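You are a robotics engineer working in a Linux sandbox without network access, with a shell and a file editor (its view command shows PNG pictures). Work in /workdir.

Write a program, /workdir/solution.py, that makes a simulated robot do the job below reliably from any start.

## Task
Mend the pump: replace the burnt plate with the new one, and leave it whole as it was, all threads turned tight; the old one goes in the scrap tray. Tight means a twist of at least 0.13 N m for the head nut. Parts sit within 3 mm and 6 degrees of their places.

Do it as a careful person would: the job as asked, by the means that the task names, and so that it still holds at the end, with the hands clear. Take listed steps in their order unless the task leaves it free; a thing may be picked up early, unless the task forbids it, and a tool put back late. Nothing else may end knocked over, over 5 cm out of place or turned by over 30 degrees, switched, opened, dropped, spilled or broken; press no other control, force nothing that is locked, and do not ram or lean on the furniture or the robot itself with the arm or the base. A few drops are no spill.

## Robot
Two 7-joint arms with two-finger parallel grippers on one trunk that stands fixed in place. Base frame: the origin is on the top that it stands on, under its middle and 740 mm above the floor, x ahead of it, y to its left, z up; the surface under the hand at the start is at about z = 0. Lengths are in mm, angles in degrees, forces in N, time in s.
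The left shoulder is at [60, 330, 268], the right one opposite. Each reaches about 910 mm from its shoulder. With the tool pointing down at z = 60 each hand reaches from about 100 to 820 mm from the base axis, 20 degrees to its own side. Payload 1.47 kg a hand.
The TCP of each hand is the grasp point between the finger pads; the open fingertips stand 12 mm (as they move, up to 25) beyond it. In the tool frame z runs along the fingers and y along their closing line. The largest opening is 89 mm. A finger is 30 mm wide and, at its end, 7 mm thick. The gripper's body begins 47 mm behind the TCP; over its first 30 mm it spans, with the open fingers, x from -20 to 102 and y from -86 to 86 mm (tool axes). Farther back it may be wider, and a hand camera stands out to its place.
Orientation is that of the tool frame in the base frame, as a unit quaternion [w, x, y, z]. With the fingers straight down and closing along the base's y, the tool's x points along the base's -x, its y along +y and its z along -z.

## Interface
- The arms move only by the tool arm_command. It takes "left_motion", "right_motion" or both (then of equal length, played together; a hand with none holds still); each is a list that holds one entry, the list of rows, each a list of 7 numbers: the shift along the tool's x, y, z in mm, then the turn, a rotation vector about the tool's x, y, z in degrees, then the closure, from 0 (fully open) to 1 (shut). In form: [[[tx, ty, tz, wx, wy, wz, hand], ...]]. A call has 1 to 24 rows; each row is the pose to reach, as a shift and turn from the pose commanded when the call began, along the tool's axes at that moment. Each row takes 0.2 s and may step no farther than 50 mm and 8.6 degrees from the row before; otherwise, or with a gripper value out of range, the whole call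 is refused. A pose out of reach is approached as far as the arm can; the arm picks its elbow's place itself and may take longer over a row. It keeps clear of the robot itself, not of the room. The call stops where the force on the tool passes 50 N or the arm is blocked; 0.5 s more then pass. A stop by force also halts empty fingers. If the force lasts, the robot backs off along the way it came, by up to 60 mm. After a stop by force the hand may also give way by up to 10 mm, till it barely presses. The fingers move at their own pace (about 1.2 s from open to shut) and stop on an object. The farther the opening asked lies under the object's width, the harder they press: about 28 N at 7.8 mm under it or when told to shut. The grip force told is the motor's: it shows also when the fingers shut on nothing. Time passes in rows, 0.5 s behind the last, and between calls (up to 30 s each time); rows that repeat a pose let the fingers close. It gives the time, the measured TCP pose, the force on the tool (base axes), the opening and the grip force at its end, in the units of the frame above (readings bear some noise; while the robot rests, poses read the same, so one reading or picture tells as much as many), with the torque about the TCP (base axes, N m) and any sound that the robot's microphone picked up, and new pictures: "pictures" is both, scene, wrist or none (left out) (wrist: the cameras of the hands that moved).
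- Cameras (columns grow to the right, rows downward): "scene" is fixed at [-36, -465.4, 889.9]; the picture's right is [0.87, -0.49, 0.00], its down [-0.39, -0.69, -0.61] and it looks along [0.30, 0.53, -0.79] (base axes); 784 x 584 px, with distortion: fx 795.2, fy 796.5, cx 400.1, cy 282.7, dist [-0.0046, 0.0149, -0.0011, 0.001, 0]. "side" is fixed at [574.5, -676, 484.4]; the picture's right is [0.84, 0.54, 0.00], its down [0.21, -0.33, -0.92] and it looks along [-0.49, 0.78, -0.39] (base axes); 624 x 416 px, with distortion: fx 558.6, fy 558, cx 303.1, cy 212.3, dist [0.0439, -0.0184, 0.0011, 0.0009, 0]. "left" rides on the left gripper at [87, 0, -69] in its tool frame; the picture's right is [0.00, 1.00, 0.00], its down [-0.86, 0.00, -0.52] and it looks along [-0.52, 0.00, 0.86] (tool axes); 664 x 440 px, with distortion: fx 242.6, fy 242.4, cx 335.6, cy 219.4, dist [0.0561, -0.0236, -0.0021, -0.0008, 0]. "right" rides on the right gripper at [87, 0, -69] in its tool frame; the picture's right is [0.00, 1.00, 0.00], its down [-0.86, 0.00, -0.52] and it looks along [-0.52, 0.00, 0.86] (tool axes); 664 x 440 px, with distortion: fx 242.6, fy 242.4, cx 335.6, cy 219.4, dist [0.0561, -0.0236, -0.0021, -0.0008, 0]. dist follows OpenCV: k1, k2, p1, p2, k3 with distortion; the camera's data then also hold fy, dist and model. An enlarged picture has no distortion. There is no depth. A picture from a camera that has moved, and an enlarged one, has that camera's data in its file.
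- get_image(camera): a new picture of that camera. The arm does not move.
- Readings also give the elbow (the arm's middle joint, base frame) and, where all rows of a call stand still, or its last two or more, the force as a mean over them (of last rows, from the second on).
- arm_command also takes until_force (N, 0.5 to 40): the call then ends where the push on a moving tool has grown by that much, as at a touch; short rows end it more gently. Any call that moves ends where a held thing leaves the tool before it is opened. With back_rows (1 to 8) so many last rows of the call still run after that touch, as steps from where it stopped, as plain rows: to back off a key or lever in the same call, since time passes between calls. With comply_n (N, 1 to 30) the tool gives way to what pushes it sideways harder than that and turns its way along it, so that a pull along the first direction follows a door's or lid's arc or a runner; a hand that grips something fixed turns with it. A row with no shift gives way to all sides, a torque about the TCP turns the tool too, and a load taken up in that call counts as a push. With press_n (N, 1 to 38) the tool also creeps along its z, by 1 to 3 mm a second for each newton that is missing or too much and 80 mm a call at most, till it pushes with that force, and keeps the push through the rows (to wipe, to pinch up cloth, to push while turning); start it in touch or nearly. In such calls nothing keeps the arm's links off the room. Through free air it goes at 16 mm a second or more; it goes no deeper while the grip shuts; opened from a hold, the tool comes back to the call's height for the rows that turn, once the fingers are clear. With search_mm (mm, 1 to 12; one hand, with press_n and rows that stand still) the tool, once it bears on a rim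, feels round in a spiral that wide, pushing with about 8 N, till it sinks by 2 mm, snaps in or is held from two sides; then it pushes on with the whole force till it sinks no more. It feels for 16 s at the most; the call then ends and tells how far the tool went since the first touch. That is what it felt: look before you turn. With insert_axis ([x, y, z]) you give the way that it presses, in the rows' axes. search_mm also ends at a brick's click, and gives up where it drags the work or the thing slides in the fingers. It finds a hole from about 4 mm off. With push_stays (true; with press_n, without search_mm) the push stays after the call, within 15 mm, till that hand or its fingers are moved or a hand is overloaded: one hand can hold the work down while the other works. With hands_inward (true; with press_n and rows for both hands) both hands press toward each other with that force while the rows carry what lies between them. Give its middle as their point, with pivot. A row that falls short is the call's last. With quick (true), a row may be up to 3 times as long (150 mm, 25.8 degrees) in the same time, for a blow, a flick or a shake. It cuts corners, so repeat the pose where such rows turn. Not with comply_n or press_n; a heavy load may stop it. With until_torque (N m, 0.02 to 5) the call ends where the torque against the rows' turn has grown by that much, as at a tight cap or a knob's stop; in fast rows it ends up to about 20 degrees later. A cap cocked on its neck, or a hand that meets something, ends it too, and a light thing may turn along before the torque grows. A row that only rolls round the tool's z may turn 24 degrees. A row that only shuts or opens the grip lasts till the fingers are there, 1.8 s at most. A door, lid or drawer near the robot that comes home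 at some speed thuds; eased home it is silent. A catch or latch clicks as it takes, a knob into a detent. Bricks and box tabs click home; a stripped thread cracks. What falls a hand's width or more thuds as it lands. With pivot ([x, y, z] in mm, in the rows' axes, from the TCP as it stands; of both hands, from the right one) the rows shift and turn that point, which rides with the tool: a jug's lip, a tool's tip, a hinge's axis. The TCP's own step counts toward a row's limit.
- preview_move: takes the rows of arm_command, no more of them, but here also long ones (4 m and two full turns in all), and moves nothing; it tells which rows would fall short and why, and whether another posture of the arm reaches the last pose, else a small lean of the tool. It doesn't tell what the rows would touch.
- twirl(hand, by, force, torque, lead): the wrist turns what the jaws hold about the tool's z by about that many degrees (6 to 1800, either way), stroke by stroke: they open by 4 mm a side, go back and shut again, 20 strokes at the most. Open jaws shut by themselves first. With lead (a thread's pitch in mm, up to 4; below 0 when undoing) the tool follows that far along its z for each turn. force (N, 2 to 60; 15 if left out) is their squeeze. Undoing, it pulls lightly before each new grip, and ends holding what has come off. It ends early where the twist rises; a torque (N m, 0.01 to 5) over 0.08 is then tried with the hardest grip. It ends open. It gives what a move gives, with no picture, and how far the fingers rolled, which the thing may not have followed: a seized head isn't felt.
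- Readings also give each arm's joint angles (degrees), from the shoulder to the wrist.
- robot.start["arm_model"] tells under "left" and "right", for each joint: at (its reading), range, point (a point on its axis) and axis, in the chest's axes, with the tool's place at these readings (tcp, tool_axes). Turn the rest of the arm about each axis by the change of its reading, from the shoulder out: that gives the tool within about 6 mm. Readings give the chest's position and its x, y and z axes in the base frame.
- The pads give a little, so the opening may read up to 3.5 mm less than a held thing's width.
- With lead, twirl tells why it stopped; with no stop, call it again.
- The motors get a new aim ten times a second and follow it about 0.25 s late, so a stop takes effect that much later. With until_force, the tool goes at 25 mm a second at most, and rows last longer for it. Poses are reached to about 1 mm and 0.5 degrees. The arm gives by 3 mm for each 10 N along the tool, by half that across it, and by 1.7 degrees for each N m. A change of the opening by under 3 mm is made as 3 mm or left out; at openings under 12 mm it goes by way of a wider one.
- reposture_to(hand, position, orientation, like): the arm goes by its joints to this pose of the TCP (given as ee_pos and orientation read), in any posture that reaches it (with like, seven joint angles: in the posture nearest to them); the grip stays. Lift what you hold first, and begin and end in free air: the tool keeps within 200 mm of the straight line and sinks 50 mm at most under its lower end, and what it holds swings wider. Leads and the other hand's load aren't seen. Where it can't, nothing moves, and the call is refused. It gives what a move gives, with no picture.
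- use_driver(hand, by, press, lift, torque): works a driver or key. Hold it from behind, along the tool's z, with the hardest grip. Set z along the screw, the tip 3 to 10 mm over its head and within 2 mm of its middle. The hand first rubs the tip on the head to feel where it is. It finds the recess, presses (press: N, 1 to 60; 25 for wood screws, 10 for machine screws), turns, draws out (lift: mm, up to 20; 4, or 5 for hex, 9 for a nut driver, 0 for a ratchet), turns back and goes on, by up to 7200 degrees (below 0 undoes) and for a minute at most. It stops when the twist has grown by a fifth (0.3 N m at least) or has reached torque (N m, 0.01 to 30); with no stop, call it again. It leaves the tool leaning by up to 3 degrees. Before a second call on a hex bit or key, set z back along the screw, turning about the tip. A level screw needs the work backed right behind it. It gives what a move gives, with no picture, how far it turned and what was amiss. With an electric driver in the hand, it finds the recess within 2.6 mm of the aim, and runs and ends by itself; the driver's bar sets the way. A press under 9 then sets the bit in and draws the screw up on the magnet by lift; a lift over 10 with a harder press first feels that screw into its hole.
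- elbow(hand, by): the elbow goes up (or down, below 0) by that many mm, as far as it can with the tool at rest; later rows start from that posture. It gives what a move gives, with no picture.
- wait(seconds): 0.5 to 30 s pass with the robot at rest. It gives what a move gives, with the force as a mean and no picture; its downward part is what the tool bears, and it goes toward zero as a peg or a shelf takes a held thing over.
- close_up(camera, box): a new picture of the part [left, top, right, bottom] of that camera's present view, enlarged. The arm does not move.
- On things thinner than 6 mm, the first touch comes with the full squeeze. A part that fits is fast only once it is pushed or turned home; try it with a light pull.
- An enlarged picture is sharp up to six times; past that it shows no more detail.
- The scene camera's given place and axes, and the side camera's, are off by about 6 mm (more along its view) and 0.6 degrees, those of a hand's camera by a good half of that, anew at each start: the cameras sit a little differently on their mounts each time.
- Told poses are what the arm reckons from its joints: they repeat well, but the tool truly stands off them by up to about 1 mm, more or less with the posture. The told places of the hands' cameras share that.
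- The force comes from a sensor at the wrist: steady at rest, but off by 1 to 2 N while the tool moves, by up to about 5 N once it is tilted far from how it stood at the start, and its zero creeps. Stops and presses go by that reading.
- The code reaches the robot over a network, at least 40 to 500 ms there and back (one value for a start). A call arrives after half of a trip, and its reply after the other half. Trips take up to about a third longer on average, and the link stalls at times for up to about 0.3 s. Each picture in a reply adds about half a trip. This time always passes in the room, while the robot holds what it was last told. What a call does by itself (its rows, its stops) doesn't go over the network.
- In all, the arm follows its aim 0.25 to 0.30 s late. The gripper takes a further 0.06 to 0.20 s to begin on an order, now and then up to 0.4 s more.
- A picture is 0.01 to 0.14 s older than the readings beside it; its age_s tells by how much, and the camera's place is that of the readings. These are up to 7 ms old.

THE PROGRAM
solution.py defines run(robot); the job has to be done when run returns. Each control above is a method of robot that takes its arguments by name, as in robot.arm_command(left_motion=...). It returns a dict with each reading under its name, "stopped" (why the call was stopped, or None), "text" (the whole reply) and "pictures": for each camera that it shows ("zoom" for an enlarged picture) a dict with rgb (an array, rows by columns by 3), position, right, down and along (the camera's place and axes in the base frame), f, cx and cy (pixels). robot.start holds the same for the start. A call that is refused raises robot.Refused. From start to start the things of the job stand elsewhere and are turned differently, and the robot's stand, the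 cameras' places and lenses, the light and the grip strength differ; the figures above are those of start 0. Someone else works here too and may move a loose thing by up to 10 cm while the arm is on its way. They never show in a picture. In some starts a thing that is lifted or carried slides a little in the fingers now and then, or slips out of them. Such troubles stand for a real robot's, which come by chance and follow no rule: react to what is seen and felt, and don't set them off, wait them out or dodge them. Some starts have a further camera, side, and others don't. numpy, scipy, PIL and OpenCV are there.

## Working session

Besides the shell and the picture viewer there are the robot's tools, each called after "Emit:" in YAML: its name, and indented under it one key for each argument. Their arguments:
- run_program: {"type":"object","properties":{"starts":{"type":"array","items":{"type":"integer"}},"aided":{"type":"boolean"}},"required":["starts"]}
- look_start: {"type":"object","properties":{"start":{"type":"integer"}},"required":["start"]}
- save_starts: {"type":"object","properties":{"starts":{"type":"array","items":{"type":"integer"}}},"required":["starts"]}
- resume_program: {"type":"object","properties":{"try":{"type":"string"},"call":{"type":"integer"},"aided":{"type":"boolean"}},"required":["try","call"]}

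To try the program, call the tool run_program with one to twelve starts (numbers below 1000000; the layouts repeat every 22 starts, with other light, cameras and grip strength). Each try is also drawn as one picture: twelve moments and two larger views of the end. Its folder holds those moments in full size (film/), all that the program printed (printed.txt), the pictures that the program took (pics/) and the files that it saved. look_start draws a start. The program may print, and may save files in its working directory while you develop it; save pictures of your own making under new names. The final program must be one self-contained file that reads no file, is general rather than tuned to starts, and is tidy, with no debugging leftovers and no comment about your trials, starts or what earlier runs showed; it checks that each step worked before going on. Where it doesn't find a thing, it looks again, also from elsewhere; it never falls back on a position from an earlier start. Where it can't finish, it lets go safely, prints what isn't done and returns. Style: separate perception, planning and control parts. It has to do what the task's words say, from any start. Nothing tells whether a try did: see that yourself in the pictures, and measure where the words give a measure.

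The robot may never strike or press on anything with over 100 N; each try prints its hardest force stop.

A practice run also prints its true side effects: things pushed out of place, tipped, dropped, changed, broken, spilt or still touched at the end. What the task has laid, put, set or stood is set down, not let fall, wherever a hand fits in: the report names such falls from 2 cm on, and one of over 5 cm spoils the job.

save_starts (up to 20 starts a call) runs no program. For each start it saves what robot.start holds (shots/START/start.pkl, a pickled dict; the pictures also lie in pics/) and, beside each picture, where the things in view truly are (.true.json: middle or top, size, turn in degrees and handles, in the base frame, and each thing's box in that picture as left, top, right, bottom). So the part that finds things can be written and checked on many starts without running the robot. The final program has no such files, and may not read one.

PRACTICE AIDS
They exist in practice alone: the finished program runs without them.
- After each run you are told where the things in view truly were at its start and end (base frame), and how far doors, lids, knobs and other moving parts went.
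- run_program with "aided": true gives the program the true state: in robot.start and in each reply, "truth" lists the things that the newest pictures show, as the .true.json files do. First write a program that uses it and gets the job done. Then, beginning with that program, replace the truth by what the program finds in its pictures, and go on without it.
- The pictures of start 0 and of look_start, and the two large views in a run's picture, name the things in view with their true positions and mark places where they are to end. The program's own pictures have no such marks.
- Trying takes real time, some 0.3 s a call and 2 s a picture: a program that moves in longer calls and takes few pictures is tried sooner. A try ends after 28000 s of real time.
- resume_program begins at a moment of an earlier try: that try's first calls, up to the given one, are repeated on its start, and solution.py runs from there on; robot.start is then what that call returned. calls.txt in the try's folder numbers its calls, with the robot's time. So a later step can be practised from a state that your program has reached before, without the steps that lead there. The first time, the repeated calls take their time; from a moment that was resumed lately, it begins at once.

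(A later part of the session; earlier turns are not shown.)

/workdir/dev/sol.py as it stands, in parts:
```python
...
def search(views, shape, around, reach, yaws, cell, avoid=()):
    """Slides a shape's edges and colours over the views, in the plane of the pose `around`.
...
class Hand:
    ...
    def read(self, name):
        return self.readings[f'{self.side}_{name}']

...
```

Emit:
run_program:
  starts: [0,1,2,3,4,6,9,10,12,15,18,21]
  aided: true

```text
start 0: the program ran to its end; ended at 1743 s after 933 calls; force stops 0; side effects: none; picture: runs/015_start0/film.png
truly, at the start (base frame, mm): new plate middle [184.0, -221.0, 5.0], turned -135.0 degrees; finned cylinder head middle [200.0, -70.0, 106.0], turned -90.0 degrees; red air shroud middle [200.0, -70.0, 133.0], turned -90.0 degrees; head nut middle [167.0, -23.0, 133.0], turned -90.0 degrees; head nut middle [233.0, -23.0, 133.0], turned -90.0 degrees; head nut middle [167.0, -117.0, 133.0], turned -90.0 degrees; head nut middle [233.0, -117.0, 133.0], turned -90.0 degrees; burnt plate middle [200.0, -70.0, 85.0], turned -90.0 degrees; scrap top [213.0, 283.0, 4.0], turned -104.0 degrees; pump leaflet middle [468.0, 98.0, 133.0], turned -78.0 degrees
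truly, at the end (base frame, mm): new plate middle [200.0, -70.0, 85.0], turned -89.0 degrees; finned cylinder head middle [201.0, -71.0, 106.0], turned -90.0 degrees; red air shroud middle [201.0, -70.0, 133.0], turned -90.0 degrees; head nut middle [167.0, -23.0, 133.0], turned -91.0 degrees; head nut middle [233.0, -23.0, 133.0], turned -94.0 degrees; head nut middle [167.0, -117.0, 133.0], turned -84.0 degrees; head nut middle [233.0, -117.0, 133.0], turned 144.0 degrees; burnt plate middle [221.0, 272.0, 9.0], turned -102.0 degrees; scrap top [213.0, 283.0, 4.0], turned -104.0 degrees
truly, parts that move: small parts box lid turns from 0 (shut) to 150 (open) degrees: -0 at the start, -0 to -0 on the way, -0 at the end
While tightening the first nut: it does not get tight.
While tightening the first nut: it does not get tight.
While tightening the first nut: it does not get tight.
While tightening the first nut: it does not get tight.
While tightening the first nut: it does not get tight.
While tightening the first nut: it does not get tight.
While tightening the first nut: it does not get tight.
While tightening the first nut: it does not get tight.
While tightening the first nut: it does not get tight.
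While tightening the first nut: it does not get tight.
While tightening the first nut: it does not get tight.
While tightening the first nut: it does not get tight.
Not done. Gave up while tightening the first nut: it did not work after several tries.

start 1: the program ran to its end; ended at 1261 s after 667 calls; force stops 0; side effects: none; picture: runs/015_start1/film.png
truly, at the start (base frame, mm): new plate middle [104.0, -653.0, 5.0], turned -36.0 degrees; finned cylinder head middle [200.0, -470.0, 106.0], turned -90.0 degrees; red air shroud middle [200.0, -470.0, 133.0], turned -90.0 degrees; head nut middle [167.0, -423.0, 133.0], turned -90.0 degrees; head nut middle [233.0, -423.0, 133.0], turned -90.0 degrees; head nut middle [167.0, -517.0, 133.0], turned -90.0 degrees; head nut middle [233.0, -517.0, 133.0], turned -90.0 degrees; burnt plate middle [200.0, -470.0, 85.0], turned -90.0 degrees; scrap top [170.0, -162.0, 4.0], turned -80.0 degrees; red-handled valve middle [265.0, 39.0, 38.0], turned -90.0 degrees; push-in gauge middle [217.0, 39.0, 32.0], turned -90.0 degrees; push-in coupler middle [272.0, 93.0, 40.0], turned -90.0 degrees; white flow valve middle [211.0, 93.0, 35.0], turned -90.0 degrees; bronze silencer middle [162.0, 39.0, 36.0], turned -90.0 degrees; push-in coupler middle [272.0, 147.0, 40.0], turned -90.0 degrees; black end cap middle [162.0, 93.0, 23.0], turned -90.0 degrees
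truly, at the end (base frame, mm): new plate middle [201.0, -470.0, 85.0], turned -90.0 degrees; finned cylinder head middle [200.0, -469.0, 106.0], turned -90.0 degrees; red air shroud middle [200.0, -470.0, 133.0], turned -90.0 degrees; head nut middle [167.0, -423.0, 133.0], turned 79.0 degrees; head nut middle [233.0, -423.0, 133.0], turned 122.0 degrees; head nut middle [167.0, -517.0, 133.0], turned -89.0 degrees; head nut middle [233.0, -517.0, 133.0], turned -86.0 degrees; burnt plate middle [172.0, -153.0, 9.0], turned 12.0 degrees; scrap top [170.0, -162.0, 4.0], turned -80.0 degrees
While bringing the cylinder head aside: the arm cannot reach there.
While bringing the cylinder head aside: the arm cannot reach there.
While bringing the burnt plate to the scrap tray: the arm cannot reach there.
While tightening the first nut: the arm fell short of a pose.
While tightening the first nut: the arm fell short of a pose.
While tightening the first nut: the arm fell short of a pose.
While tightening the first nut: the arm fell short of a pose.
While tightening the first nut: the arm fell short of a pose.
While tightening the first nut: the arm fell short of a pose.
While tightening the first nut: the arm fell short of a pose.
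While tightening the first nut: the arm fell short of a pose.
While tightening the first nut: the arm fell short of a pose.
While tightening the first nut: the arm fell short of a pose.
While tightening the first nut: the arm fell short of a pose.
While tightening the first nut: the arm fell short of a pose.
Not done. Gave up while tightening the first nut: it did not work after several tries.

start 2: the program ran to its end; ended at 2116 s after 941 calls; force stops 0; side effects: none; picture: runs/015_start2/film.png
truly, at the start (base frame, mm): new plate middle [138.0, -533.0, 5.0], turned -85.0 degrees; finned cylinder head middle [250.0, -420.0, 106.0], turned -90.0 degrees; red air shroud middle [250.0, -420.0, 133.0], turned -90.0 degrees; head nut middle [217.0, -373.0, 133.0], turned -90.0 degrees; head nut middle [283.0, -373.0, 133.0], turned -90.0 degrees; head nut middle [217.0, -467.0, 133.0], turned -90.0 degrees; head nut middle [283.0, -467.0, 133.0], turned -90.0 degrees; burnt plate middle [250.0, -420.0, 85.0], turned -90.0 degrees; scrap top [191.0, -170.0, 4.0], turned -57.0 degrees; red-handled valve middle [316.0, 89.0, 38.0], turned -90.0 degrees; push-in gauge middle [267.0, 89.0, 32.0], turned -90.0 degrees; bronze silencer middle [212.0, 89.0, 36.0], turned -90.0 degrees; push-in coupler middle [322.0, 143.0, 40.0], turned -90.0 degrees; white flow valve middle [261.0, 143.0, 35.0], turned -90.0 degrees; pump leaflet middle [508.0, -235.0, 133.0], turned -93.0 degrees; black end cap middle [212.0, 143.0, 23.0], turned -90.0 degrees
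truly, at the end (base frame, mm): new plate middle [251.0, -420.0, 85.0], turned -90.0 degrees; finned cylinder head middle [251.0, -420.0, 106.0], turned -90.0 degrees; red air shroud middle [250.0, -420.0, 133.0], turned -90.0 degrees; head nut middle [217.0, -373.0, 133.0], turned -88.0 degrees; head nut middle [283.0, -373.0, 133.0], turned 140.0 degrees; head nut middle [217.0, -467.0, 133.0], turned -70.0 degrees; head nut middle [283.0, -467.0, 133.0], turned 120.0 degrees; burnt plate middle [193.0, -168.0, 9.0], turned -60.0 degrees; scrap top [191.0, -170.0, 4.0], turned -57.0 degrees
While tightening the first nut: it does not get tight.
While tightening the first nut: it does not get tight.
While tightening the first nut: it does not get tight.
While tightening the first nut: it does not get tight.
While tightening the first nut: it does not get tight.
While tightening the first nut: it does not get tight.
While tightening the first nut: it does not get tight.
While tightening the first nut: it does not get tight.
While tightening the first nut: it does not get tight.
While tightening the first nut: it does not get tight.
While tightening the first nut: it does not get tight.
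While tightening the first nut: it does not get tight.
Not done. Gave up while tightening the first nut: it did not work after several tries.

start 3: the program ran to its end; ended at 1889 s after 996 calls; force stops 0; side effects: none; picture: runs/015_start3/film.png
truly, at the start (base frame, mm): new plate middle [264.0, -390.0, 5.0], turned -151.0 degrees; finned cylinder head middle [250.0, -220.0, 106.0], turned -90.0 degrees; red air shroud middle [250.0, -220.0, 133.0], turned -90.0 degrees; head nut middle [217.0, -173.0, 133.0], turned -90.0 degrees; head nut middle [283.0, -173.0, 133.0], turned -90.0 degrees; head nut middle [217.0, -267.0, 133.0], turned -90.0 degrees; head nut middle [283.0, -267.0, 133.0], turned -90.0 degrees; burnt plate middle [250.0, -220.0, 85.0], turned -90.0 degrees; scrap top [138.0, 45.0, 4.0], turned -85.0 degrees; pump leaflet middle [525.0, -23.0, 133.0], turned -71.0 degrees; scrap tray middle [138.0, 45.0, 11.0], turned -85.0 degrees
truly, at the end (base frame, mm): new plate middle [250.0, -219.0, 85.0], turned -90.0 degrees; finned cylinder head middle [250.0, -220.0, 106.0], turned -89.0 degrees; red air shroud middle [250.0, -220.0, 133.0], turned -90.0 degrees; head nut middle [217.0, -173.0, 133.0], turned 120.0 degrees; head nut middle [283.0, -173.0, 133.0], turned 120.0 degrees; head nut middle [217.0, -267.0, 133.0], turned 83.0 degrees; head nut middle [283.0, -267.0, 133.0], turned -71.0 degrees; burnt plate middle [151.0, 58.0, 9.0], turned -84.0 degrees; scrap top [138.0, 45.0, 4.0], turned -85.0 degrees
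While bringing the shroud aside: it has slid in the fingers.
While bringing the shroud aside: it did not come to rest at the right height.
While bringing the new plate to its seat: the jaws did not close on it.
The new plate is not where it was; looking for it.
While tightening the first nut: it does not get tight.
While tightening the first nut: it does not get tight.
While tightening the first nut: it does not get tight.
While tightening the first nut: it does not get tight.
While tightening the first nut: it does not get tight.
While tightening the first nut: it does not get tight.
While tightening the first nut: it does not get tight.
While tightening the first nut: it does not get tight.
While tightening the first nut: it does not get tight.
While tightening the first nut: it does not get tight.
While tightening the first nut: it does not get tight.
While tightening the first nut: it does not get tight.
Not done. Gave up while tightening the first nut: it did not work after several tries.

start 4: the program ran to its end; ended at 1865 s after 975 calls; force stops 0; side effects: none; picture: runs/015_start4/film.png
truly, at the start (base frame, mm): new plate middle [173.0, -682.0, 5.0], turned -101.0 degrees; finned cylinder head middle [200.0, -470.0, 106.0], turned -90.0 degrees; red air shroud middle [200.0, -470.0, 133.0], turned -90.0 degrees; head nut middle [167.0, -423.0, 133.0], turned -90.0 degrees; head nut middle [233.0, -423.0, 133.0], turned -90.0 degrees; head nut middle [167.0, -517.0, 133.0], turned -90.0 degrees; head nut middle [233.0, -517.0, 133.0], turned -90.0 degrees; burnt plate middle [200.0, -470.0, 85.0], turned -90.0 degrees; scrap top [169.0, -179.0, 4.0], turned -93.0 degrees; red-handled valve middle [265.0, 39.0, 38.0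], turned -90.0 degrees; push-in coupler middle [272.0, 93.0, 40.0], turned -90.0 degrees; push-in coupler middle [272.0, 147.0, 40.0], turned -90.0 degrees; push-in gauge middle [217.0, 39.0, 32.0], turned -90.0 degrees; white flow valve middle [211.0, 93.0, 35.0], turned -90.0 degrees; red-handled valve middle [265.0, 201.0, 38.0], turned -90.0 degrees; bronze silencer middle [162.0, 39.0, 36.0], turned -90.0 degrees
truly, at the end (base frame, mm): new plate middle [200.0, -471.0, 85.0], turned 90.0 degrees; finned cylinder head middle [200.0, -470.0, 106.0], turned -90.0 degrees; red air shroud middle [199.0, -470.0, 133.0], turned -90.0 degrees; head nut middle [167.0, -423.0, 133.0], turned 67.0 degrees; head nut middle [233.0, -423.0, 133.0], turned 122.0 degrees; head nut middle [167.0, -517.0, 133.0], turned -89.0 degrees; head nut middle [233.0, -517.0, 133.0], turned -130.0 degrees; burnt plate middle [170.0, -182.0, 9.0], turned 87.0 degrees; scrap top [169.0, -179.0, 4.0], turned -93.0 degrees
While bringing the new plate to its seat: the arm cannot reach there.
While bringing the shroud to its seat: the jaws did not close on it.
The shroud is not where it was; looking for it.
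While tightening the first nut: it does not get tight.
While tightening the first nut: it does not get tight.
While tightening the first nut: it does not get tight.
While tightening the first nut: it does not get tight.
While tightening the first nut: it does not get tight.
While tightening the first nut: it does not get tight.
While tightening the first nut: it does not get tight.
While tightening the first nut: it does not get tight.
While tightening the first nut: it does not get tight.
While tightening the first nut: it does not get tight.
While tightening the first nut: it does not get tight.
While tightening the first nut: it does not get tight.
Not done. Gave up while tightening the first nut: it did not work after several tries.

start 6: the program ran to its end; ended at 682 s after 352 calls; force stops 0; side effects: none; picture: runs/015_start6/film.png
truly, at the start (base frame, mm): new plate middle [101.0, -196.0, 5.0], turned 127.0 degrees; finned cylinder head middle [200.0, -70.0, 106.0], turned -90.0 degrees; red air shroud middle [200.0, -70.0, 133.0], turned -90.0 degrees; head nut middle [167.0, -23.0, 133.0], turned -90.0 degrees; head nut middle [233.0, -23.0, 133.0], turned -90.0 degrees; head nut middle [167.0, -117.0, 133.0], turned -90.0 degrees; head nut middle [233.0, -117.0, 133.0], turned -90.0 degrees; burnt plate middle [200.0, -70.0, 85.0], turned -90.0 degrees; scrap top [83.0, 155.0, 4.0], turned -101.0 degrees; pump leaflet middle [573.0, -24.0, 133.0], turned -91.0 degrees
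truly, at the end (base frame, mm): new plate middle [101.0, -196.0, 5.0], turned 127.0 degrees; finned cylinder head middle [305.0, 110.0, 16.0], turned -90.0 degrees; red air shroud middle [305.0, -249.0, 11.0], turned -179.0 degrees; head nut middle [319.0, -85.0, 8.0], turned 150.0 degrees; head nut middle [320.0, -160.0, 8.0], turned 120.0 degrees; head nut middle [215.0, 80.0, 8.0], turned -180.0 degrees; head nut middle [334.0, -26.0, 8.0], turned 30.0 degrees; burnt plate middle [89.0, 141.0, 9.0], turned -101.0 degrees; scrap top [83.0, 155.0, 4.0], turned -101.0 degrees
While bringing the new plate to its seat: the arm fell short of a pose.
While bringing the new plate to its seat: the arm cannot reach there.
While bringing the new plate to its seat: the arm cannot reach there.
While bringing the new plate to its seat: the arm cannot reach there.
While bringing the new plate to its seat: the arm cannot reach there.
While bringing the new plate to its seat: the arm cannot reach there.
While bringing the new plate to its seat: the arm cannot reach there.
While bringing the new plate to its seat: the arm cannot reach there.
While bringing the new plate to its seat: the arm cannot reach there.
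While bringing the new plate to its seat: the arm cannot reach there.
While bringing the new plate to its seat: the arm cannot reach there.
While bringing the new plate to its seat: the arm cannot reach there.
Not done. Gave up while bringing the new plate to its seat: it did not work after several tries.

start 9: the program ran to its end; ended at 1934 s after 969 calls; force stops 0; side effects: none; picture: runs/015_start9/film.png
truly, at the start (base frame, mm): new plate middle [342.0, -138.0, 5.0], turned -53.0 degrees; finned cylinder head middle [250.0, -220.0, 106.0], turned -90.0 degrees; red air shroud middle [250.0, -220.0, 133.0], turned -90.0 degrees; head nut middle [217.0, -173.0, 133.0], turned -90.0 degrees; head nut middle [283.0, -173.0, 133.0], turned -90.0 degrees; head nut middle [217.0, -267.0, 133.0], turned -90.0 degrees; head nut middle [283.0, -267.0, 133.0], turned -90.0 degrees; burnt plate middle [250.0, -220.0, 85.0], turned -90.0 degrees; scrap top [165.0, 139.0, 4.0], turned -119.0 degrees; pump leaflet middle [572.0, -57.0, 133.0], turned -79.0 degrees
truly, at the end (base frame, mm): new plate middle [250.0, -221.0, 85.0], turned 91.0 degrees; finned cylinder head middle [250.0, -220.0, 106.0], turned -90.0 degrees; red air shroud middle [251.0, -221.0, 133.0], turned -90.0 degrees; head nut middle [217.0, -173.0, 133.0], turned 124.0 degrees; head nut middle [283.0, -173.0, 133.0], turned 127.0 degrees; head nut middle [217.0, -267.0, 133.0], turned 86.0 degrees; head nut middle [283.0, -267.0, 133.0], turned -158.0 degrees; burnt plate middle [164.0, 138.0, 9.0], turned -119.0 degrees; scrap top [165.0, 139.0, 4.0], turned -119.0 degrees
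While tightening the first nut: it does not get tight.
While tightening the first nut: it does not get tight.
While tightening the first nut: it does not get tight.
While tightening the first nut: it does not get tight.
While tightening the first nut: it does not get tight.
While tightening the first nut: it does not get tight.
While tightening the first nut: it does not get tight.
While tightening the first nut: it does not get tight.
While tightening the first nut: it does not get tight.
While tightening the first nut: it does not get tight.
While tightening the first nut: it does not get tight.
While tightening the first nut: it does not get tight.
Not done. Gave up while tightening the first nut: it did not work after several tries.

start 10: the program ran to its end; ended at 716 s after 364 calls; force stops 0; side effects: none; picture: runs/015_start10/film.png
truly, at the start (base frame, mm): new plate middle [197.0, -367.0, 5.0], turned 64.0 degrees; finned cylinder head middle [250.0, -220.0, 106.0], turned -90.0 degrees; red air shroud middle [250.0, -220.0, 133.0], turned -90.0 degrees; head nut middle [217.0, -173.0, 133.0], turned -90.0 degrees; head nut middle [283.0, -173.0, 133.0], turned -90.0 degrees; head nut middle [217.0, -267.0, 133.0], turned -90.0 degrees; head nut middle [283.0, -267.0, 133.0], turned -90.0 degrees; burnt plate middle [250.0, -220.0, 85.0], turned -90.0 degrees; scrap top [228.0, 115.0, 4.0], turned -113.0 degrees; pump leaflet middle [546.0, -66.0, 133.0], turned -103.0 degrees; scrap tray middle [228.0, 115.0, 11.0], turned -113.0 degrees
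truly, at the end (base frame, mm): new plate middle [197.0, -367.0, 5.0], turned 64.0 degrees; finned cylinder head middle [370.0, 39.0, 16.0], turned -119.0 degrees; red air shroud middle [430.0, -414.0, 11.0], turned -179.0 degrees; head nut middle [235.0, -70.0, 8.0], turned 30.0 degrees; head nut middle [369.0, -325.0, 8.0], turned -30.0 degrees; head nut middle [175.0, -86.0, 8.0], turned 30.0 degrees; head nut middle [322.0, -87.0, 8.0], turned -179.0 degrees; burnt plate middle [382.0, -72.0, 13.0], turned 178.0 degrees; scrap top [228.0, 115.0, 4.0], turned -113.0 degrees
While bringing the cylinder head aside: the cylinder head has slipped out.
While bringing the cylinder head aside: it has slid in the fingers.
While bringing the burnt plate to the scrap tray: the arm was stopped on its way.
While bringing the burnt plate to the scrap tray: no hand can get at it.
While bringing the burnt plate to the scrap tray: no hand can get at it.
While bringing the burnt plate to the scrap tray: no hand can get at it.
While bringing the burnt plate to the scrap tray: no hand can get at it.
While bringing the burnt plate to the scrap tray: no hand can get at it.
While bringing the burnt plate to the scrap tray: no hand can get at it.
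While bringing the burnt plate to the scrap tray: no hand can get at it.
While bringing the burnt plate to the scrap tray: no hand can get at it.
While bringing the burnt plate to the scrap tray: no hand can get at it.
While bringing the burnt plate to the scrap tray: no hand can get at it.
While bringing the burnt plate to the scrap tray: no hand can get at it.
Not done. Gave up while bringing the burnt plate to the scrap tray: it did not work after several tries.

start 12: the program ran to its end; ended at 1838 s after 1030 calls; force stops 0; side effects: none; picture: runs/015_start12/film.png
truly, at the start (base frame, mm): new plate middle [318.0, -212.0, 5.0], turned 82.0 degrees; finned cylinder head middle [200.0, -120.0, 106.0], turned -90.0 degrees; red air shroud middle [200.0, -120.0, 133.0], turned -90.0 degrees; head nut middle [167.0, -73.0, 133.0], turned -90.0 degrees; head nut middle [233.0, -73.0, 133.0], turned -90.0 degrees; head nut middle [167.0, -167.0, 133.0], turned -90.0 degrees; head nut middle [233.0, -167.0, 133.0], turned -90.0 degrees; burnt plate middle [200.0, -120.0, 85.0], turned -90.0 degrees; scrap top [171.0, 144.0, 4.0], turned -92.0 degrees; pump leaflet middle [538.0, -69.0, 133.0], turned -97.0 degrees
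truly, at the end (base frame, mm): new plate middle [200.0, -121.0, 85.0], turned 90.0 degrees; finned cylinder head middle [201.0, -121.0, 106.0], turned -90.0 degrees; red air shroud middle [200.0, -120.0, 133.0], turned -90.0 degrees; head nut middle [167.0, -73.0, 133.0], turned 121.0 degrees; head nut middle [233.0, -73.0, 133.0], turned 144.0 degrees; head nut middle [167.0, -167.0, 133.0], turned -61.0 degrees; head nut middle [233.0, -167.0, 133.0], turned 140.0 degrees; burnt plate middle [171.0, 143.0, 9.0], turned -92.0 degrees; scrap top [171.0, 144.0, 4.0], turned -92.0 degrees
While tightening the first nut: it does not get tight.
While tightening the first nut: it does not get tight.
While tightening the first nut: it does not get tight.
While tightening the first nut: it does not get tight.
While tightening the first nut: it does not get tight.
While tightening the first nut: it does not get tight.
While tightening the first nut: it does not get tight.
While tightening the first nut: it does not get tight.
While tightening the first nut: it does not get tight.
While tightening the first nut: it does not get tight.
While tightening the first nut: it does not get tight.
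While tightening the first nut: it does not get tight.
Not done. Gave up while tightening the first nut: it did not work after several tries.

start 15: the program ran to its end; ended at 1574 s after 932 calls; force stops 0; side effects: none; picture: runs/015_start15/film.png
truly, at the start (base frame, mm): new plate middle [338.0, -218.0, 5.0], turned -2.0 degrees; finned cylinder head middle [200.0, -70.0, 106.0], turned -90.0 degrees; red air shroud middle [200.0, -70.0, 133.0], turned -90.0 degrees; head nut middle [167.0, -23.0, 133.0], turned -90.0 degrees; head nut middle [233.0, -23.0, 133.0], turned -90.0 degrees; head nut middle [167.0, -117.0, 133.0], turned -90.0 degrees; head nut middle [233.0, -117.0, 133.0], turned -90.0 degrees; burnt plate middle [200.0, -70.0, 85.0], turned -90.0 degrees; scrap top [217.0, 152.0, 4.0], turned -92.0 degrees; pump leaflet middle [559.0, 41.0, 133.0], turned -94.0 degrees
truly, at the end (base frame, mm): new plate middle [201.0, -69.0, 85.0], turned 90.0 degrees; finned cylinder head middle [200.0, -70.0, 106.0], turned -90.0 degrees; red air shroud middle [200.0, -69.0, 133.0], turned -90.0 degrees; head nut middle [167.0, -23.0, 133.0], turned -92.0 degrees; head nut middle [233.0, -23.0, 133.0], turned -96.0 degrees; head nut middle [167.0, -117.0, 133.0], turned -86.0 degrees; head nut middle [233.0, -117.0, 133.0], turned 142.0 degrees; burnt plate middle [218.0, 150.0, 9.0], turned -93.0 degrees; scrap top [217.0, 152.0, 4.0], turned -92.0 degrees; small parts box lid middle [-323.0, -940.0, 201.0], turned to -0.0 degrees (shut 0.0, open 150.0); small parts box middle [-323.0, -940.0, 176.0], turned -142.0 degrees
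truly, parts that move: small parts box lid turns from 0 (shut) to 150 (open) degrees: -0 at the start, -0 to -0 on the way, -0 at the end
While tightening the first nut: it does not get tight.
While tightening the first nut: it does not get tight.
While tightening the first nut: it does not get tight.
While tightening the first nut: it does not get tight.
While tightening the first nut: it does not get tight.
While tightening the first nut: it does not get tight.
While tightening the first nut: it does not get tight.
While tightening the first nut: it does not get tight.
While tightening the first nut: it does not get tight.
While tightening the first nut: it does not get tight.
While tightening the first nut: it does not get tight.
While tightening the first nut: it does not get tight.
Not done. Gave up while tightening the first nut: it did not work after several tries.

start 18: the program ran to its end; ended at 1651 s after 961 calls; force stops 0; side effects: none; picture: runs/015_start18/film.png
truly, at the start (base frame, mm): new plate middle [113.0, -213.0, 5.0], turned -176.0 degrees; finned cylinder head middle [200.0, -70.0, 106.0], turned -90.0 degrees; red air shroud middle [200.0, -70.0, 133.0], turned -90.0 degrees; head nut middle [167.0, -23.0, 133.0], turned -90.0 degrees; head nut middle [233.0, -23.0, 133.0], turned -90.0 degrees; head nut middle [167.0, -117.0, 133.0], turned -90.0 degrees; head nut middle [233.0, -117.0, 133.0], turned -90.0 degrees; burnt plate middle [200.0, -70.0, 85.0], turned -90.0 degrees; scrap top [258.0, 245.0, 4.0], turned -116.0 degrees; pump leaflet middle [571.0, -38.0, 133.0], turned -89.0 degrees; scrap tray middle [258.0, 245.0, 11.0], turned -116.0 degrees
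truly, at the end (base frame, mm): new plate middle [199.0, -70.0, 85.0], turned -90.0 degrees; finned cylinder head middle [200.0, -71.0, 106.0], turned -90.0 degrees; red air shroud middle [200.0, -70.0, 133.0], turned -90.0 degrees; head nut middle [167.0, -23.0, 133.0], turned -93.0 degrees; head nut middle [233.0, -23.0, 133.0], turned -92.0 degrees; head nut middle [167.0, -117.0, 133.0], turned -84.0 degrees; head nut middle [233.0, -117.0, 133.0], turned 145.0 degrees; burnt plate middle [263.0, 244.0, 9.0], turned -114.0 degrees; scrap top [258.0, 245.0, 4.0], turned -116.0 degrees
truly, parts that move: small parts box lid turns from 0 (shut) to 150 (open) degrees: -0 at the start, -0 to -0 on the way, -0 at the end
The new plate is not where it was; looking for it.
While bringing the cylinder head to its seat: the hand met something on its way down.
The cylinder head is not where it was; looking for it.
While tightening the first nut: it does not get tight.
While tightening the first nut: it does not get tight.
While tightening the first nut: it does not get tight.
While tightening the first nut: it does not get tight.
While tightening the first nut: it does not get tight.
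While tightening the first nut: it does not get tight.
While tightening the first nut: it does not get tight.
While tightening the first nut: it does not get tight.
While tightening the first nut: it does not get tight.
While tightening the first nut: it does not get tight.
While tightening the first nut: it does not get tight.
While tightening the first nut: it does not get tight.
Not done. Gave up while tightening the first nut: it did not work after several tries.

start 21: the program ran to its end; ended at 868 s after 457 calls; force stops 0; side effects: none; picture: runs/015_start21/film.png
truly, at the start (base frame, mm): new plate middle [79.0, -189.0, 5.0], turned 48.0 degrees; finned cylinder head middle [200.0, -220.0, 106.0], turned -90.0 degrees; red air shroud middle [200.0, -220.0, 133.0], turned -90.0 degrees; head nut middle [167.0, -173.0, 133.0], turned -90.0 degrees; head nut middle [233.0, -173.0, 133.0], turned -90.0 degrees; head nut middle [167.0, -267.0, 133.0], turned -90.0 degrees; head nut middle [233.0, -267.0, 133.0], turned -90.0 degrees; burnt plate middle [200.0, -220.0, 85.0], turned -90.0 degrees; scrap top [251.0, 125.0, 4.0], turned -70.0 degrees; pump leaflet middle [528.0, -222.0, 133.0], turned -81.0 degrees
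truly, at the end (base frame, mm): new plate middle [79.0, -189.0, 5.0], turned 48.0 degrees; finned cylinder head middle [200.0, -220.0, 106.0], turned -90.0 degrees; red air shroud middle [200.0, -220.0, 133.0], turned -90.0 degrees; head nut middle [320.0, -235.0, 8.0], turned 30.0 degrees; head nut middle [185.0, -70.0, 8.0], turned 30.0 degrees; head nut middle [167.0, -267.0, 136.0], turned 100.0 degrees; head nut middle [320.0, -145.0, 8.0], turned 30.0 degrees; burnt plate middle [200.0, -220.0, 85.0], turned -90.0 degrees; scrap top [251.0, 125.0, 4.0], turned -70.0 degrees
While bringing the fourth nut aside: the arm cannot turn it.
While bringing the fourth nut aside: the arm cannot turn it.
While bringing the fourth nut aside: the arm cannot turn it.
Not done. Gave up while bringing the fourth nut aside: row 1 steps farther than a row can; nothing moved.
```

```bash
cd /workdir; n=$(dev/v.py 015_start9 s | grep -m1 tighten | cut -d' ' -f1); dev/v.py 015_start9 $((n-21)) $((n+2)) 150 | cut -d' ' -f1,5- ; echo; dev/v.py 015_start1 s | head -5;  dev/v.py 015_start6 s | head -3; dev/v.py 015_start21 s | head -6; dev/v.py 015_start10 s | head -12
```

```text
669 1 [0.2 -0.5 29.4 -0.3 -0.2 0.2 0.7] p [217.5,-173.6,180.1] hd 164.9 F [-0.2,0.1,0.3] Tz -0.01 w 28.3 ez 477 
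670 3 [0.2 0.8 24.9 0.3 0.2 0 0.7] {uf: 8.0} p [217.4,-172.6,155.4] hd 164.4 F [-0.2,-0.1,0.4] Tz 0.0 w 28.3 ez 485 
671 2 [0 0 0 0 0 -0.9 0.7] p [217.6,-172.4,155.7] hd 165.4 F [-0.1,0.0,0.3] Tz 0.0 w 28.3 ez 484 
672 2 [-0.1 -0.3 0.5 0.2 0.1 0.2 0.9] p [217.8,-173.1,155.7] hd 165.5 F [0.2,-3.5,1.5] Tz 0.02 w 18.9 ez 487 
673 24 [0 0 0.5 0 0 120 0.9] {ut: 0.1} p [217.5,-173.1,155.5] hd 148.2 F [-0.1,-0.1,0.3] Tz 0.0 w 18.9 ez 491 ['STOP 5: torque']
674 3 [0 0 0 0 0 1.5 0.9] p [217.5,-173.1,155.5] hd 147.2 F [-0.3,0.1,0.7] Tz 0.25 w 18.9 ez 491 
675 3 [0 0 0 0 0 1.5 0.9] p [217.4,-173.1,155.5] hd 145.8 F [-0.4,-0.1,0.4] Tz 0.21 w 18.9 ez 491 
676 3 [0 0 0 0 0 1.5 0.9] p [217.5,-173.1,155.5] hd 144.1 F [-0.5,-0.3,0.9] Tz 0.2 w 18.9 ez 492 
677 3 [0 0 0 0 0 1.5 0.9] p [217.4,-173.1,155.5] hd 142.9 F [-0.2,0.3,0.6] Tz 0.22 w 19.1 ez 492 
678 3 [0 0 0 0 0 1.5 0.9] p [217.3,-173.1,155.5] hd 141.1 F [-0.2,0.5,0.3] Tz 0.14 w 19.1 ez 492 
679 3 [0 0 0 0 0 1.5 0.9] p [217.2,-173.0,155.5] hd 139.6 F [0.0,0.3,0.2] Tz 0.15 w 19.1 ez 492 
680 3 [0 0 0 0 0 1.5 0.9] p [217.3,-173.0,155.4] hd 138.1 F [-3.7,0.5,1.8] Tz 0.16 w 19.1 ez 492 
681 3 [0 0 0 0 0 1.5 0.9] p [217.3,-173.1,155.4] hd 136.5 F [0.1,-0.3,0.4] Tz 0.15 w 19.5 ez 493 
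682 3 [0 0 0 0 0 1.5 0.9] p [217.3,-173.1,155.4] hd 135.2 F [0.2,0.1,0.4] Tz 0.18 w 19.5 ez 493 
683 3 [0 0 0 0 0 1.5 0.9] p [217.3,-172.9,155.4] hd 133.5 F [-0.6,0.3,0.4] Tz 0.12 w 19.5 ez 494 
684 3 [0 0 0 0 0 1.5 0.9] p [217.2,-172.8,155.4] hd 132.2 F [-0.4,0.7,0.4] Tz 0.15 w 19.5 ez 495 
685 3 [0 0 0 0 0 1.5 0.9] p [217.3,-173.0,155.4] hd 130.5 F [0.0,-0.9,0.8] Tz 0.13 w 19.5 ez 495 
686 3 [0 0 0 0 0 1.5 0.9] p [217.3,-172.9,155.4] hd 129.0 F [0.1,0.2,0.3] Tz 0.13 w 19.5 ez 495 
687 3 [0 0 0 0 0 1.5 0.9] p [217.3,-173.0,155.4] hd 127.5 F [-0.2,-0.5,0.6] Tz 0.1 w 19.5 ez 495 
688 3 [0 0 0 0 0 1.5 0.9] p [217.3,-173.0,155.3] hd 125.9 F [-0.5,0.1,0.5] Tz 0.1 w 19.5 ez 495 
689 1 [0 0 0 0 0 0 0.7] p [217.3,-173.0,155.3] hd 125.9 F [-0.2,0.1,0.4] Tz -0.01 w 28.3 ez 495 
690 2 [-0.2 -0.4 -45. 0 0 0 0.7] p [217.1,-173.7,200.5] hd 125.9 F [-0.1,0.0,0.0] Tz -0.01 w 28.3 ez 484 
!! it does not get tight
>>
691 14 [0.4 0.9 -9.6 -0.2 0.5 81. 0.7] p [218.2,-172.1,209.5] hd 44.5 F [-0.2,0.1,0.2] Tz -0.01 w 28.3 ez 484 

309 !! SETBACK in set_down the arm cannot reach there
311 !! SETBACK in set_down the arm cannot reach there
336 !! SETBACK in put_in_tray the arm cannot reach there
652 !! SETBACK in tighten the arm fell short of a pose
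653 !! SETBACK in tighten the arm fell short of a pose
254 !! SETBACK in unscrew the arm cannot turn it
278 !! SETBACK in unscrew the arm cannot turn it
302 !! SETBACK in unscrew the arm cannot turn it
453 572],[-0.09596334393085447,-0.00485676185919289,-0.04963048012032361,-0.021002499876330263,0.23027169749571808,26.7731508091865,0.9101123595505618]]]}
313 2 11 [0 0 -107.6 0 0 0 0.5] {uf: 18.0} p [250.8,-219.1,162.2] hd 89.4 F [-0.3,0.4,0.8] Tz -0.01 w 43.2 ez 488 ['STOP 5: the held thing left the tool']
313 >> recover cylinder head
329 !! SETBACK in set_down it has slid in the fingers
354 19 [331.7 -18.4 71.7 3. -4.9 23.4 0.5] p [242.4,-51.7,179.5] hd 84.9 F [-0.2,0.4,0.5] Tz -0.01 w 42.8 ez 559 ['STOP 10: the held thing left the tool']
354 !! SETBACK in put_in_tray the arm was stopped on its way
354 >> recover burnt plate
354 >> find_again burnt plate
```

```bash
cd /workdir && cat > dev/t12.py <<'EOF'
import re,sys,glob
for f in sorted(glob.glob(f'/workdir/runs/{sys.argv[1]}_start*/log.txt')):
    t=open(f).read(); parts=t.split('>> tighten')[1:int(sys.argv[2])+1]
    for p in parts:
        rows=[(float(m[2]),float(m[3]),float(m[1])) for m in re.finditer(r' 3 \[ *-?0\. +-?0\. +-?0\. +-?0\. +-?0\. +[123]\.5? +0\.9\].*?hd (\S+) .*?T \[.*?, .*?, (.*?)\] w (\S+)',p)]
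        m=re.search(r"until_torque.*?hd (\S+) .*?T \[.*?, .*?, (.*?)\] w (\S+).*?(row \d+|$)",p,re.M)
        print(f.split('/')[-2][4:], m and m.groups(), ' '.join(f'{a*100:.0f}' for a,b,c in rows), '| w', rows and (rows[0][1],rows[-1][1]))
EOF
python3 dev/t12.py 015 2; n=$(grep -n -m1 "carry second nut to its" runs/015_start9/log.txt | cut -d: -f1); c=$(sed -n "$((n-1))p" runs/015_start9/log.txt | cut -d' ' -f1); dev/v.py 015_start9 $((c-9)) $((c-1)) 150 | cut -d' ' -f1,5-
```

```text
start0 ('-171.1', '-0.13', '16.8', 'row 3') 22 23 22 26 30 27 27 25 25 23 26 26 25 20 24 | w (17.1, 19.2)
start0 ('166.7', '0.04', '19.2', 'row 2') 24 25 22 18 17 20 19 16 15 15 8 11 3 1 2 | w (19.2, 19.2)
start1 None  | w []
start1 None  | w []
start12 ('41.7', '-0.11', '16.8', 'row 3') 19 20 18 20 24 26 19 21 21 21 18 27 23 18 23 | w (17.2, 19.1)
start12 ('18.8', '-0.05', '19.1', 'row 2') 20 17 15 21 15 10 10 12 5 13 4 2 5 -2 4 | w (19.1, 19.1)
start15 ('-172.4', '-0.14', '16.6', 'row 2') 7 16 23 18 28 29 22 21 21 19 23 17 18 23 19 | w (17.0, 19.2)
start15 ('165.6', '-0.01', '19.2', 'row 2') 23 18 19 17 15 18 13 12 11 7 9 9 6 -1 -1 | w (19.2, 19.2)
start18 ('-171.1', '-0.12', '16.7', 'row 3') 19 12 20 27 30 31 29 34 27 25 28 33 27 28 23 | w (17.1, 18.6)
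start18 ('167.3', '0.0', '18.6', 'row 2') 26 23 23 17 21 24 20 16 15 16 14 9 9 10 10 | w (18.6, 19.8)
start2 ('74.7', '-0.1', '16.8', 'row 2') 13 16 23 28 28 26 23 27 24 21 27 26 21 21 19 | w (16.8, 18.8)
start2 ('52.5', '0.02', '18.8', 'row 2') 22 22 22 18 14 19 16 13 15 10 10 10 6 8 1 | w (19.2, 19.6)
start3 ('159.6', '-0.16', '16.8', 'row 3') 21 26 25 22 28 24 24 22 23 22 22 21 24 16 18 | w (17.2, 19.2)
start3 ('137.7', '-0.05', '19.2', 'row 2') 20 15 21 18 16 17 14 7 10 10 8 2 5 0 2 | w (19.2, 19.2)
start4 ('45.9', '-0.21', '17.2', 'row 2') 11 25 24 26 30 32 23 25 25 24 23 22 15 16 22 | w (16.8, 19.1)
start4 ('23.8', '0.0', '19.1', 'row 2') 24 21 23 15 10 18 12 13 13 9 4 9 2 2 -2 | w (19.1, 19.1)
start9 ('148.2', '0.0', '18.9', 'row 5') 25 21 20 22 14 15 16 15 18 12 15 13 13 10 10 | w (18.9, 19.5)
start9 ('124.5', '-0.19', '19.5', 'row 2') 8 5 -2 -1 1 -2 -2 -3 -12 -11 -10 -8 -16 -15 -11 | w (19.5, 17.2)
488 10 [0 0 1. 0 0 -120.6 0.9] {ut: 0.1} p [217.0,-173.0,156.1] hd -74.8 F [0.5,-1.3,0.7] Tz -0.02 w 16.8 ez 432 
489 12 [0 0 0 0 0 119.9 0.7] p [216.9,-173.1,155.8] hd 165.6 F [0.2,0.0,0.4] Tz 0.0 w 28.3 ez 493 
490 2 [-0.6 0.5 -0.9 -0.2 0 0.4 0.9] p [217.6,-173.0,156.5] hd 164.8 F [-0.3,-2.9,1.0] Tz 0.0 w 16.8 ez 494 
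491 24 [0 0 0.5 0 0 120 0.9] {ut: 0.1} p [216.8,-173.0,155.8] hd 44.9 F [-2.6,-2.9,0.3] Tz 0.02 w 16.8 ez 489 
492 24 [0 0 0.5 0 0 119.9 0.9] {ut: 0.1} p [216.8,-172.6,155.6] hd -74.9 F [-3.4,-0.8,1.2] Tz 0.02 w 16.8 ez 434 
493 12 [0 0 0 0 0 119.8 0.7] p [217.7,-172.8,155.7] hd 165.3 F [-0.1,0.0,0.3] Tz 0.0 w 28.3 ez 492 
494 2 [0.1 0 0 0.1 0 0.2 0.9] p [217.6,-173.1,155.7] hd 164.9 F [-0.2,-2.1,0.4] Tz 0.01 w 16.8 ez 495 
495 24 [0 0 0.5 0 0 120 0.9] {ut: 0.1} p [217.2,-172.6,155.5] hd 45.2 F [-0.4,-0.8,0.7] Tz -0.02 w 16.8 ez 489 ['STOP 24: torque']
496 1 [0 0 0 0 0 0 0.7] p [217.2,-172.6,155.5] hd 45.6 F [0.1,-0.1,0.4] Tz 0.0 w 28.3 ez 489 
```

```bash
cd /workdir; wc -l src/*; cat src/4_control.py
```

```text
  255 src/1_models.py
  333 src/2_perception.py
  340 src/3_planning.py
  139 src/4_control.py
  524 src/5_job.py
 1591 total


# ======================================================================================================
# Control
# ======================================================================================================

MOST_ROWS = 24
SQUEEZE = 9.0         # how far under a part's width the jaws are told to close


class Setback(Exception):
    """A step did not work out; it may be tried again."""


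class Hand:
    """One arm with its gripper and camera."""

    def __init__(self, robot, side):
        self.robot, self.side = robot, side
        self.readings = robot.start
        self.opening = FULL_OPENING       # as last asked
        self.load = None                  # the part between the jaws
        self.grip = None                  # the tool's pose in that part's frame
        self.mounting = np.zeros(6)
        self.calibrated = False
        self.lens = View(robot.start['pictures'][side], self.pose, self.opening, self.mounting)

    def read(self, name):
        return self.readings[f'{self.side}_{name}']

    @property
    def pose(self):
        pose = frame(self.read('ee_pos'))
        pose[:3, :3] = Rotation.from_quat(np.roll(self.read('orientation'), -1)).as_matrix()
        return pose

    @property
    def twist(self):
        """Like twist_of, but counted the way round in which the wrist is wound."""
        wound = OUTWARD[self.side] * self.read('joint angles')[6]
        return wound + wrap(twist_of(self.side, self.pose) - wound)

    @property
    def load_pose(self):
        return self.pose @ np.linalg.inv(self.grip)

    @property
    def body(self):
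        """Points that fill the hand and the underside of its load, in the tool frame."""
        if self.load is None:
            return gripper_points(self.opening)
        return np.vstack([gripper_points(self.load.shape.width),
                          transform(np.linalg.inv(self.grip), self.load.shape.underside)])

    def holds(self, shape):
        return -4.0 < self.read('width') - shape.width < 4.0

    def motion(self, steps):
        """The argument for steps; a step's seventh number, where it has one, is a new opening."""
        rows = []
        for step in steps:
            self.opening = step[6] if len(step) > 6 else self.opening
            rows.append([float(value) for value in (*step[:6], 1.0 - self.opening / FULL_OPENING)])
        return {f'{self.side}_motion': [rows]}

    def play(self, steps, **options):
        """Runs steps from the present pose; returns whether they were stopped."""
        self.readings = self.robot.arm_command(**self.motion(steps), **options)
        return bool(self.readings['stopped'])

    def set_opening(self, opening):
        self.play([[0, 0, 0, 0, 0, 0, opening]])

    def follow(self, poses, stride=30.0, **options):
        """Moves through poses in rows of at most stride mm; returns whether it was stopped."""
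        poses = list(poses)
        while poses:
            start = last = self.pose
            steps = []
            while poses and len(steps) < MOST_ROWS:
                step = step_between(last, poses[0])
                count = math.ceil(max(np.linalg.norm(step[:3]) / stride, np.linalg.norm(step[3:]) / 8.0))
                last = poses.pop(0) if count <= 1 else last @ step_pose(step / count)
                steps.append(step_between(start, last))
            if self.play(steps, **options):
                return True
            miss = step_between(self.pose, last)
            if np.linalg.norm(miss[:3]) > 7.0 or np.linalg.norm(miss[3:]) > 4.0:
                raise Setback('the arm fell short of a pose')
        return False

    def travel(self, route):
        """Follows a route through free air, and keeps the elbow up."""
        for first in range(0, len(route), 20):
            if self.follow(route[first:first + 20]):
                raise Setback('the arm was stopped on its way')
            self.readings = self.robot.elbow(hand=self.side, by=300)

    def reaches(self, poses):
        reply = self.robot.preview_move(**self.motion([step_between(self.pose, pose) for pose in poses]))
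        return 'fall short' not in reply['text']

    def ease_to(self, goal, force=8.0):
        """Moves with care; returns whether it got there without a touch."""
        return not self.follow([goal], 10.0, until_force=force)

    def creep_to(self, goal, force=4.0):
        """Like ease_to, but so slowly that a touch is a gentle one."""
        return not self.follow([goal], 1.5, until_force=force)

    def roll(self, angle, rate=24.0, lead=0.0, opening=None, **options):
        """Turns about the tool's axis, clockwise from above, and sinks by lead for each whole turn.

        An opening is set first. Returns whether the turn was stopped.
        """
        angles = np.linspace(0.0, angle, max(1, math.ceil(abs(angle) / rate)) + 1)[1:]
        steps = [[0, 0, lead * turned / 360, 0, 0, wrap(turned)] for turned in angles]
        return self.play([[0, 0, 0, 0, 0, 0, opening]] * bool(opening) + steps, **options)

    def is_held_down(self, slack_force):
        """Pulls lightly on what the jaws hold. If it resists, the pull is taken off; if not, it stays lifted."""
        start = self.pose
        self.play([[0, 0, -1.5, 0, 0, 0]] * 2)
        resists = self.read('force')[2] < slack_force - 1.5 or not self.creep_to(raised(start, 7.0))
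        if resists:
            self.play([[0, 0, 1.5, 0, 0, 0]])
        return resists

    def view(self, picture):
        load = self.load and transform(self.load_pose, self.load.shape.outline)
        return View(picture, self.pose, self.read('width'), self.mounting, load)

    def look(self):
        return self.view(self.robot.get_image(camera=self.side)['pictures'][self.side])

    def close_up(self, points):
        """An enlarged view of the place where the points are."""
        box = self.lens.box_round(transform(self.lens.tool @ np.linalg.inv(self.pose), points))
        return self.view(self.robot.close_up(camera=self.side, box=box)['pictures']['zoom'])
```

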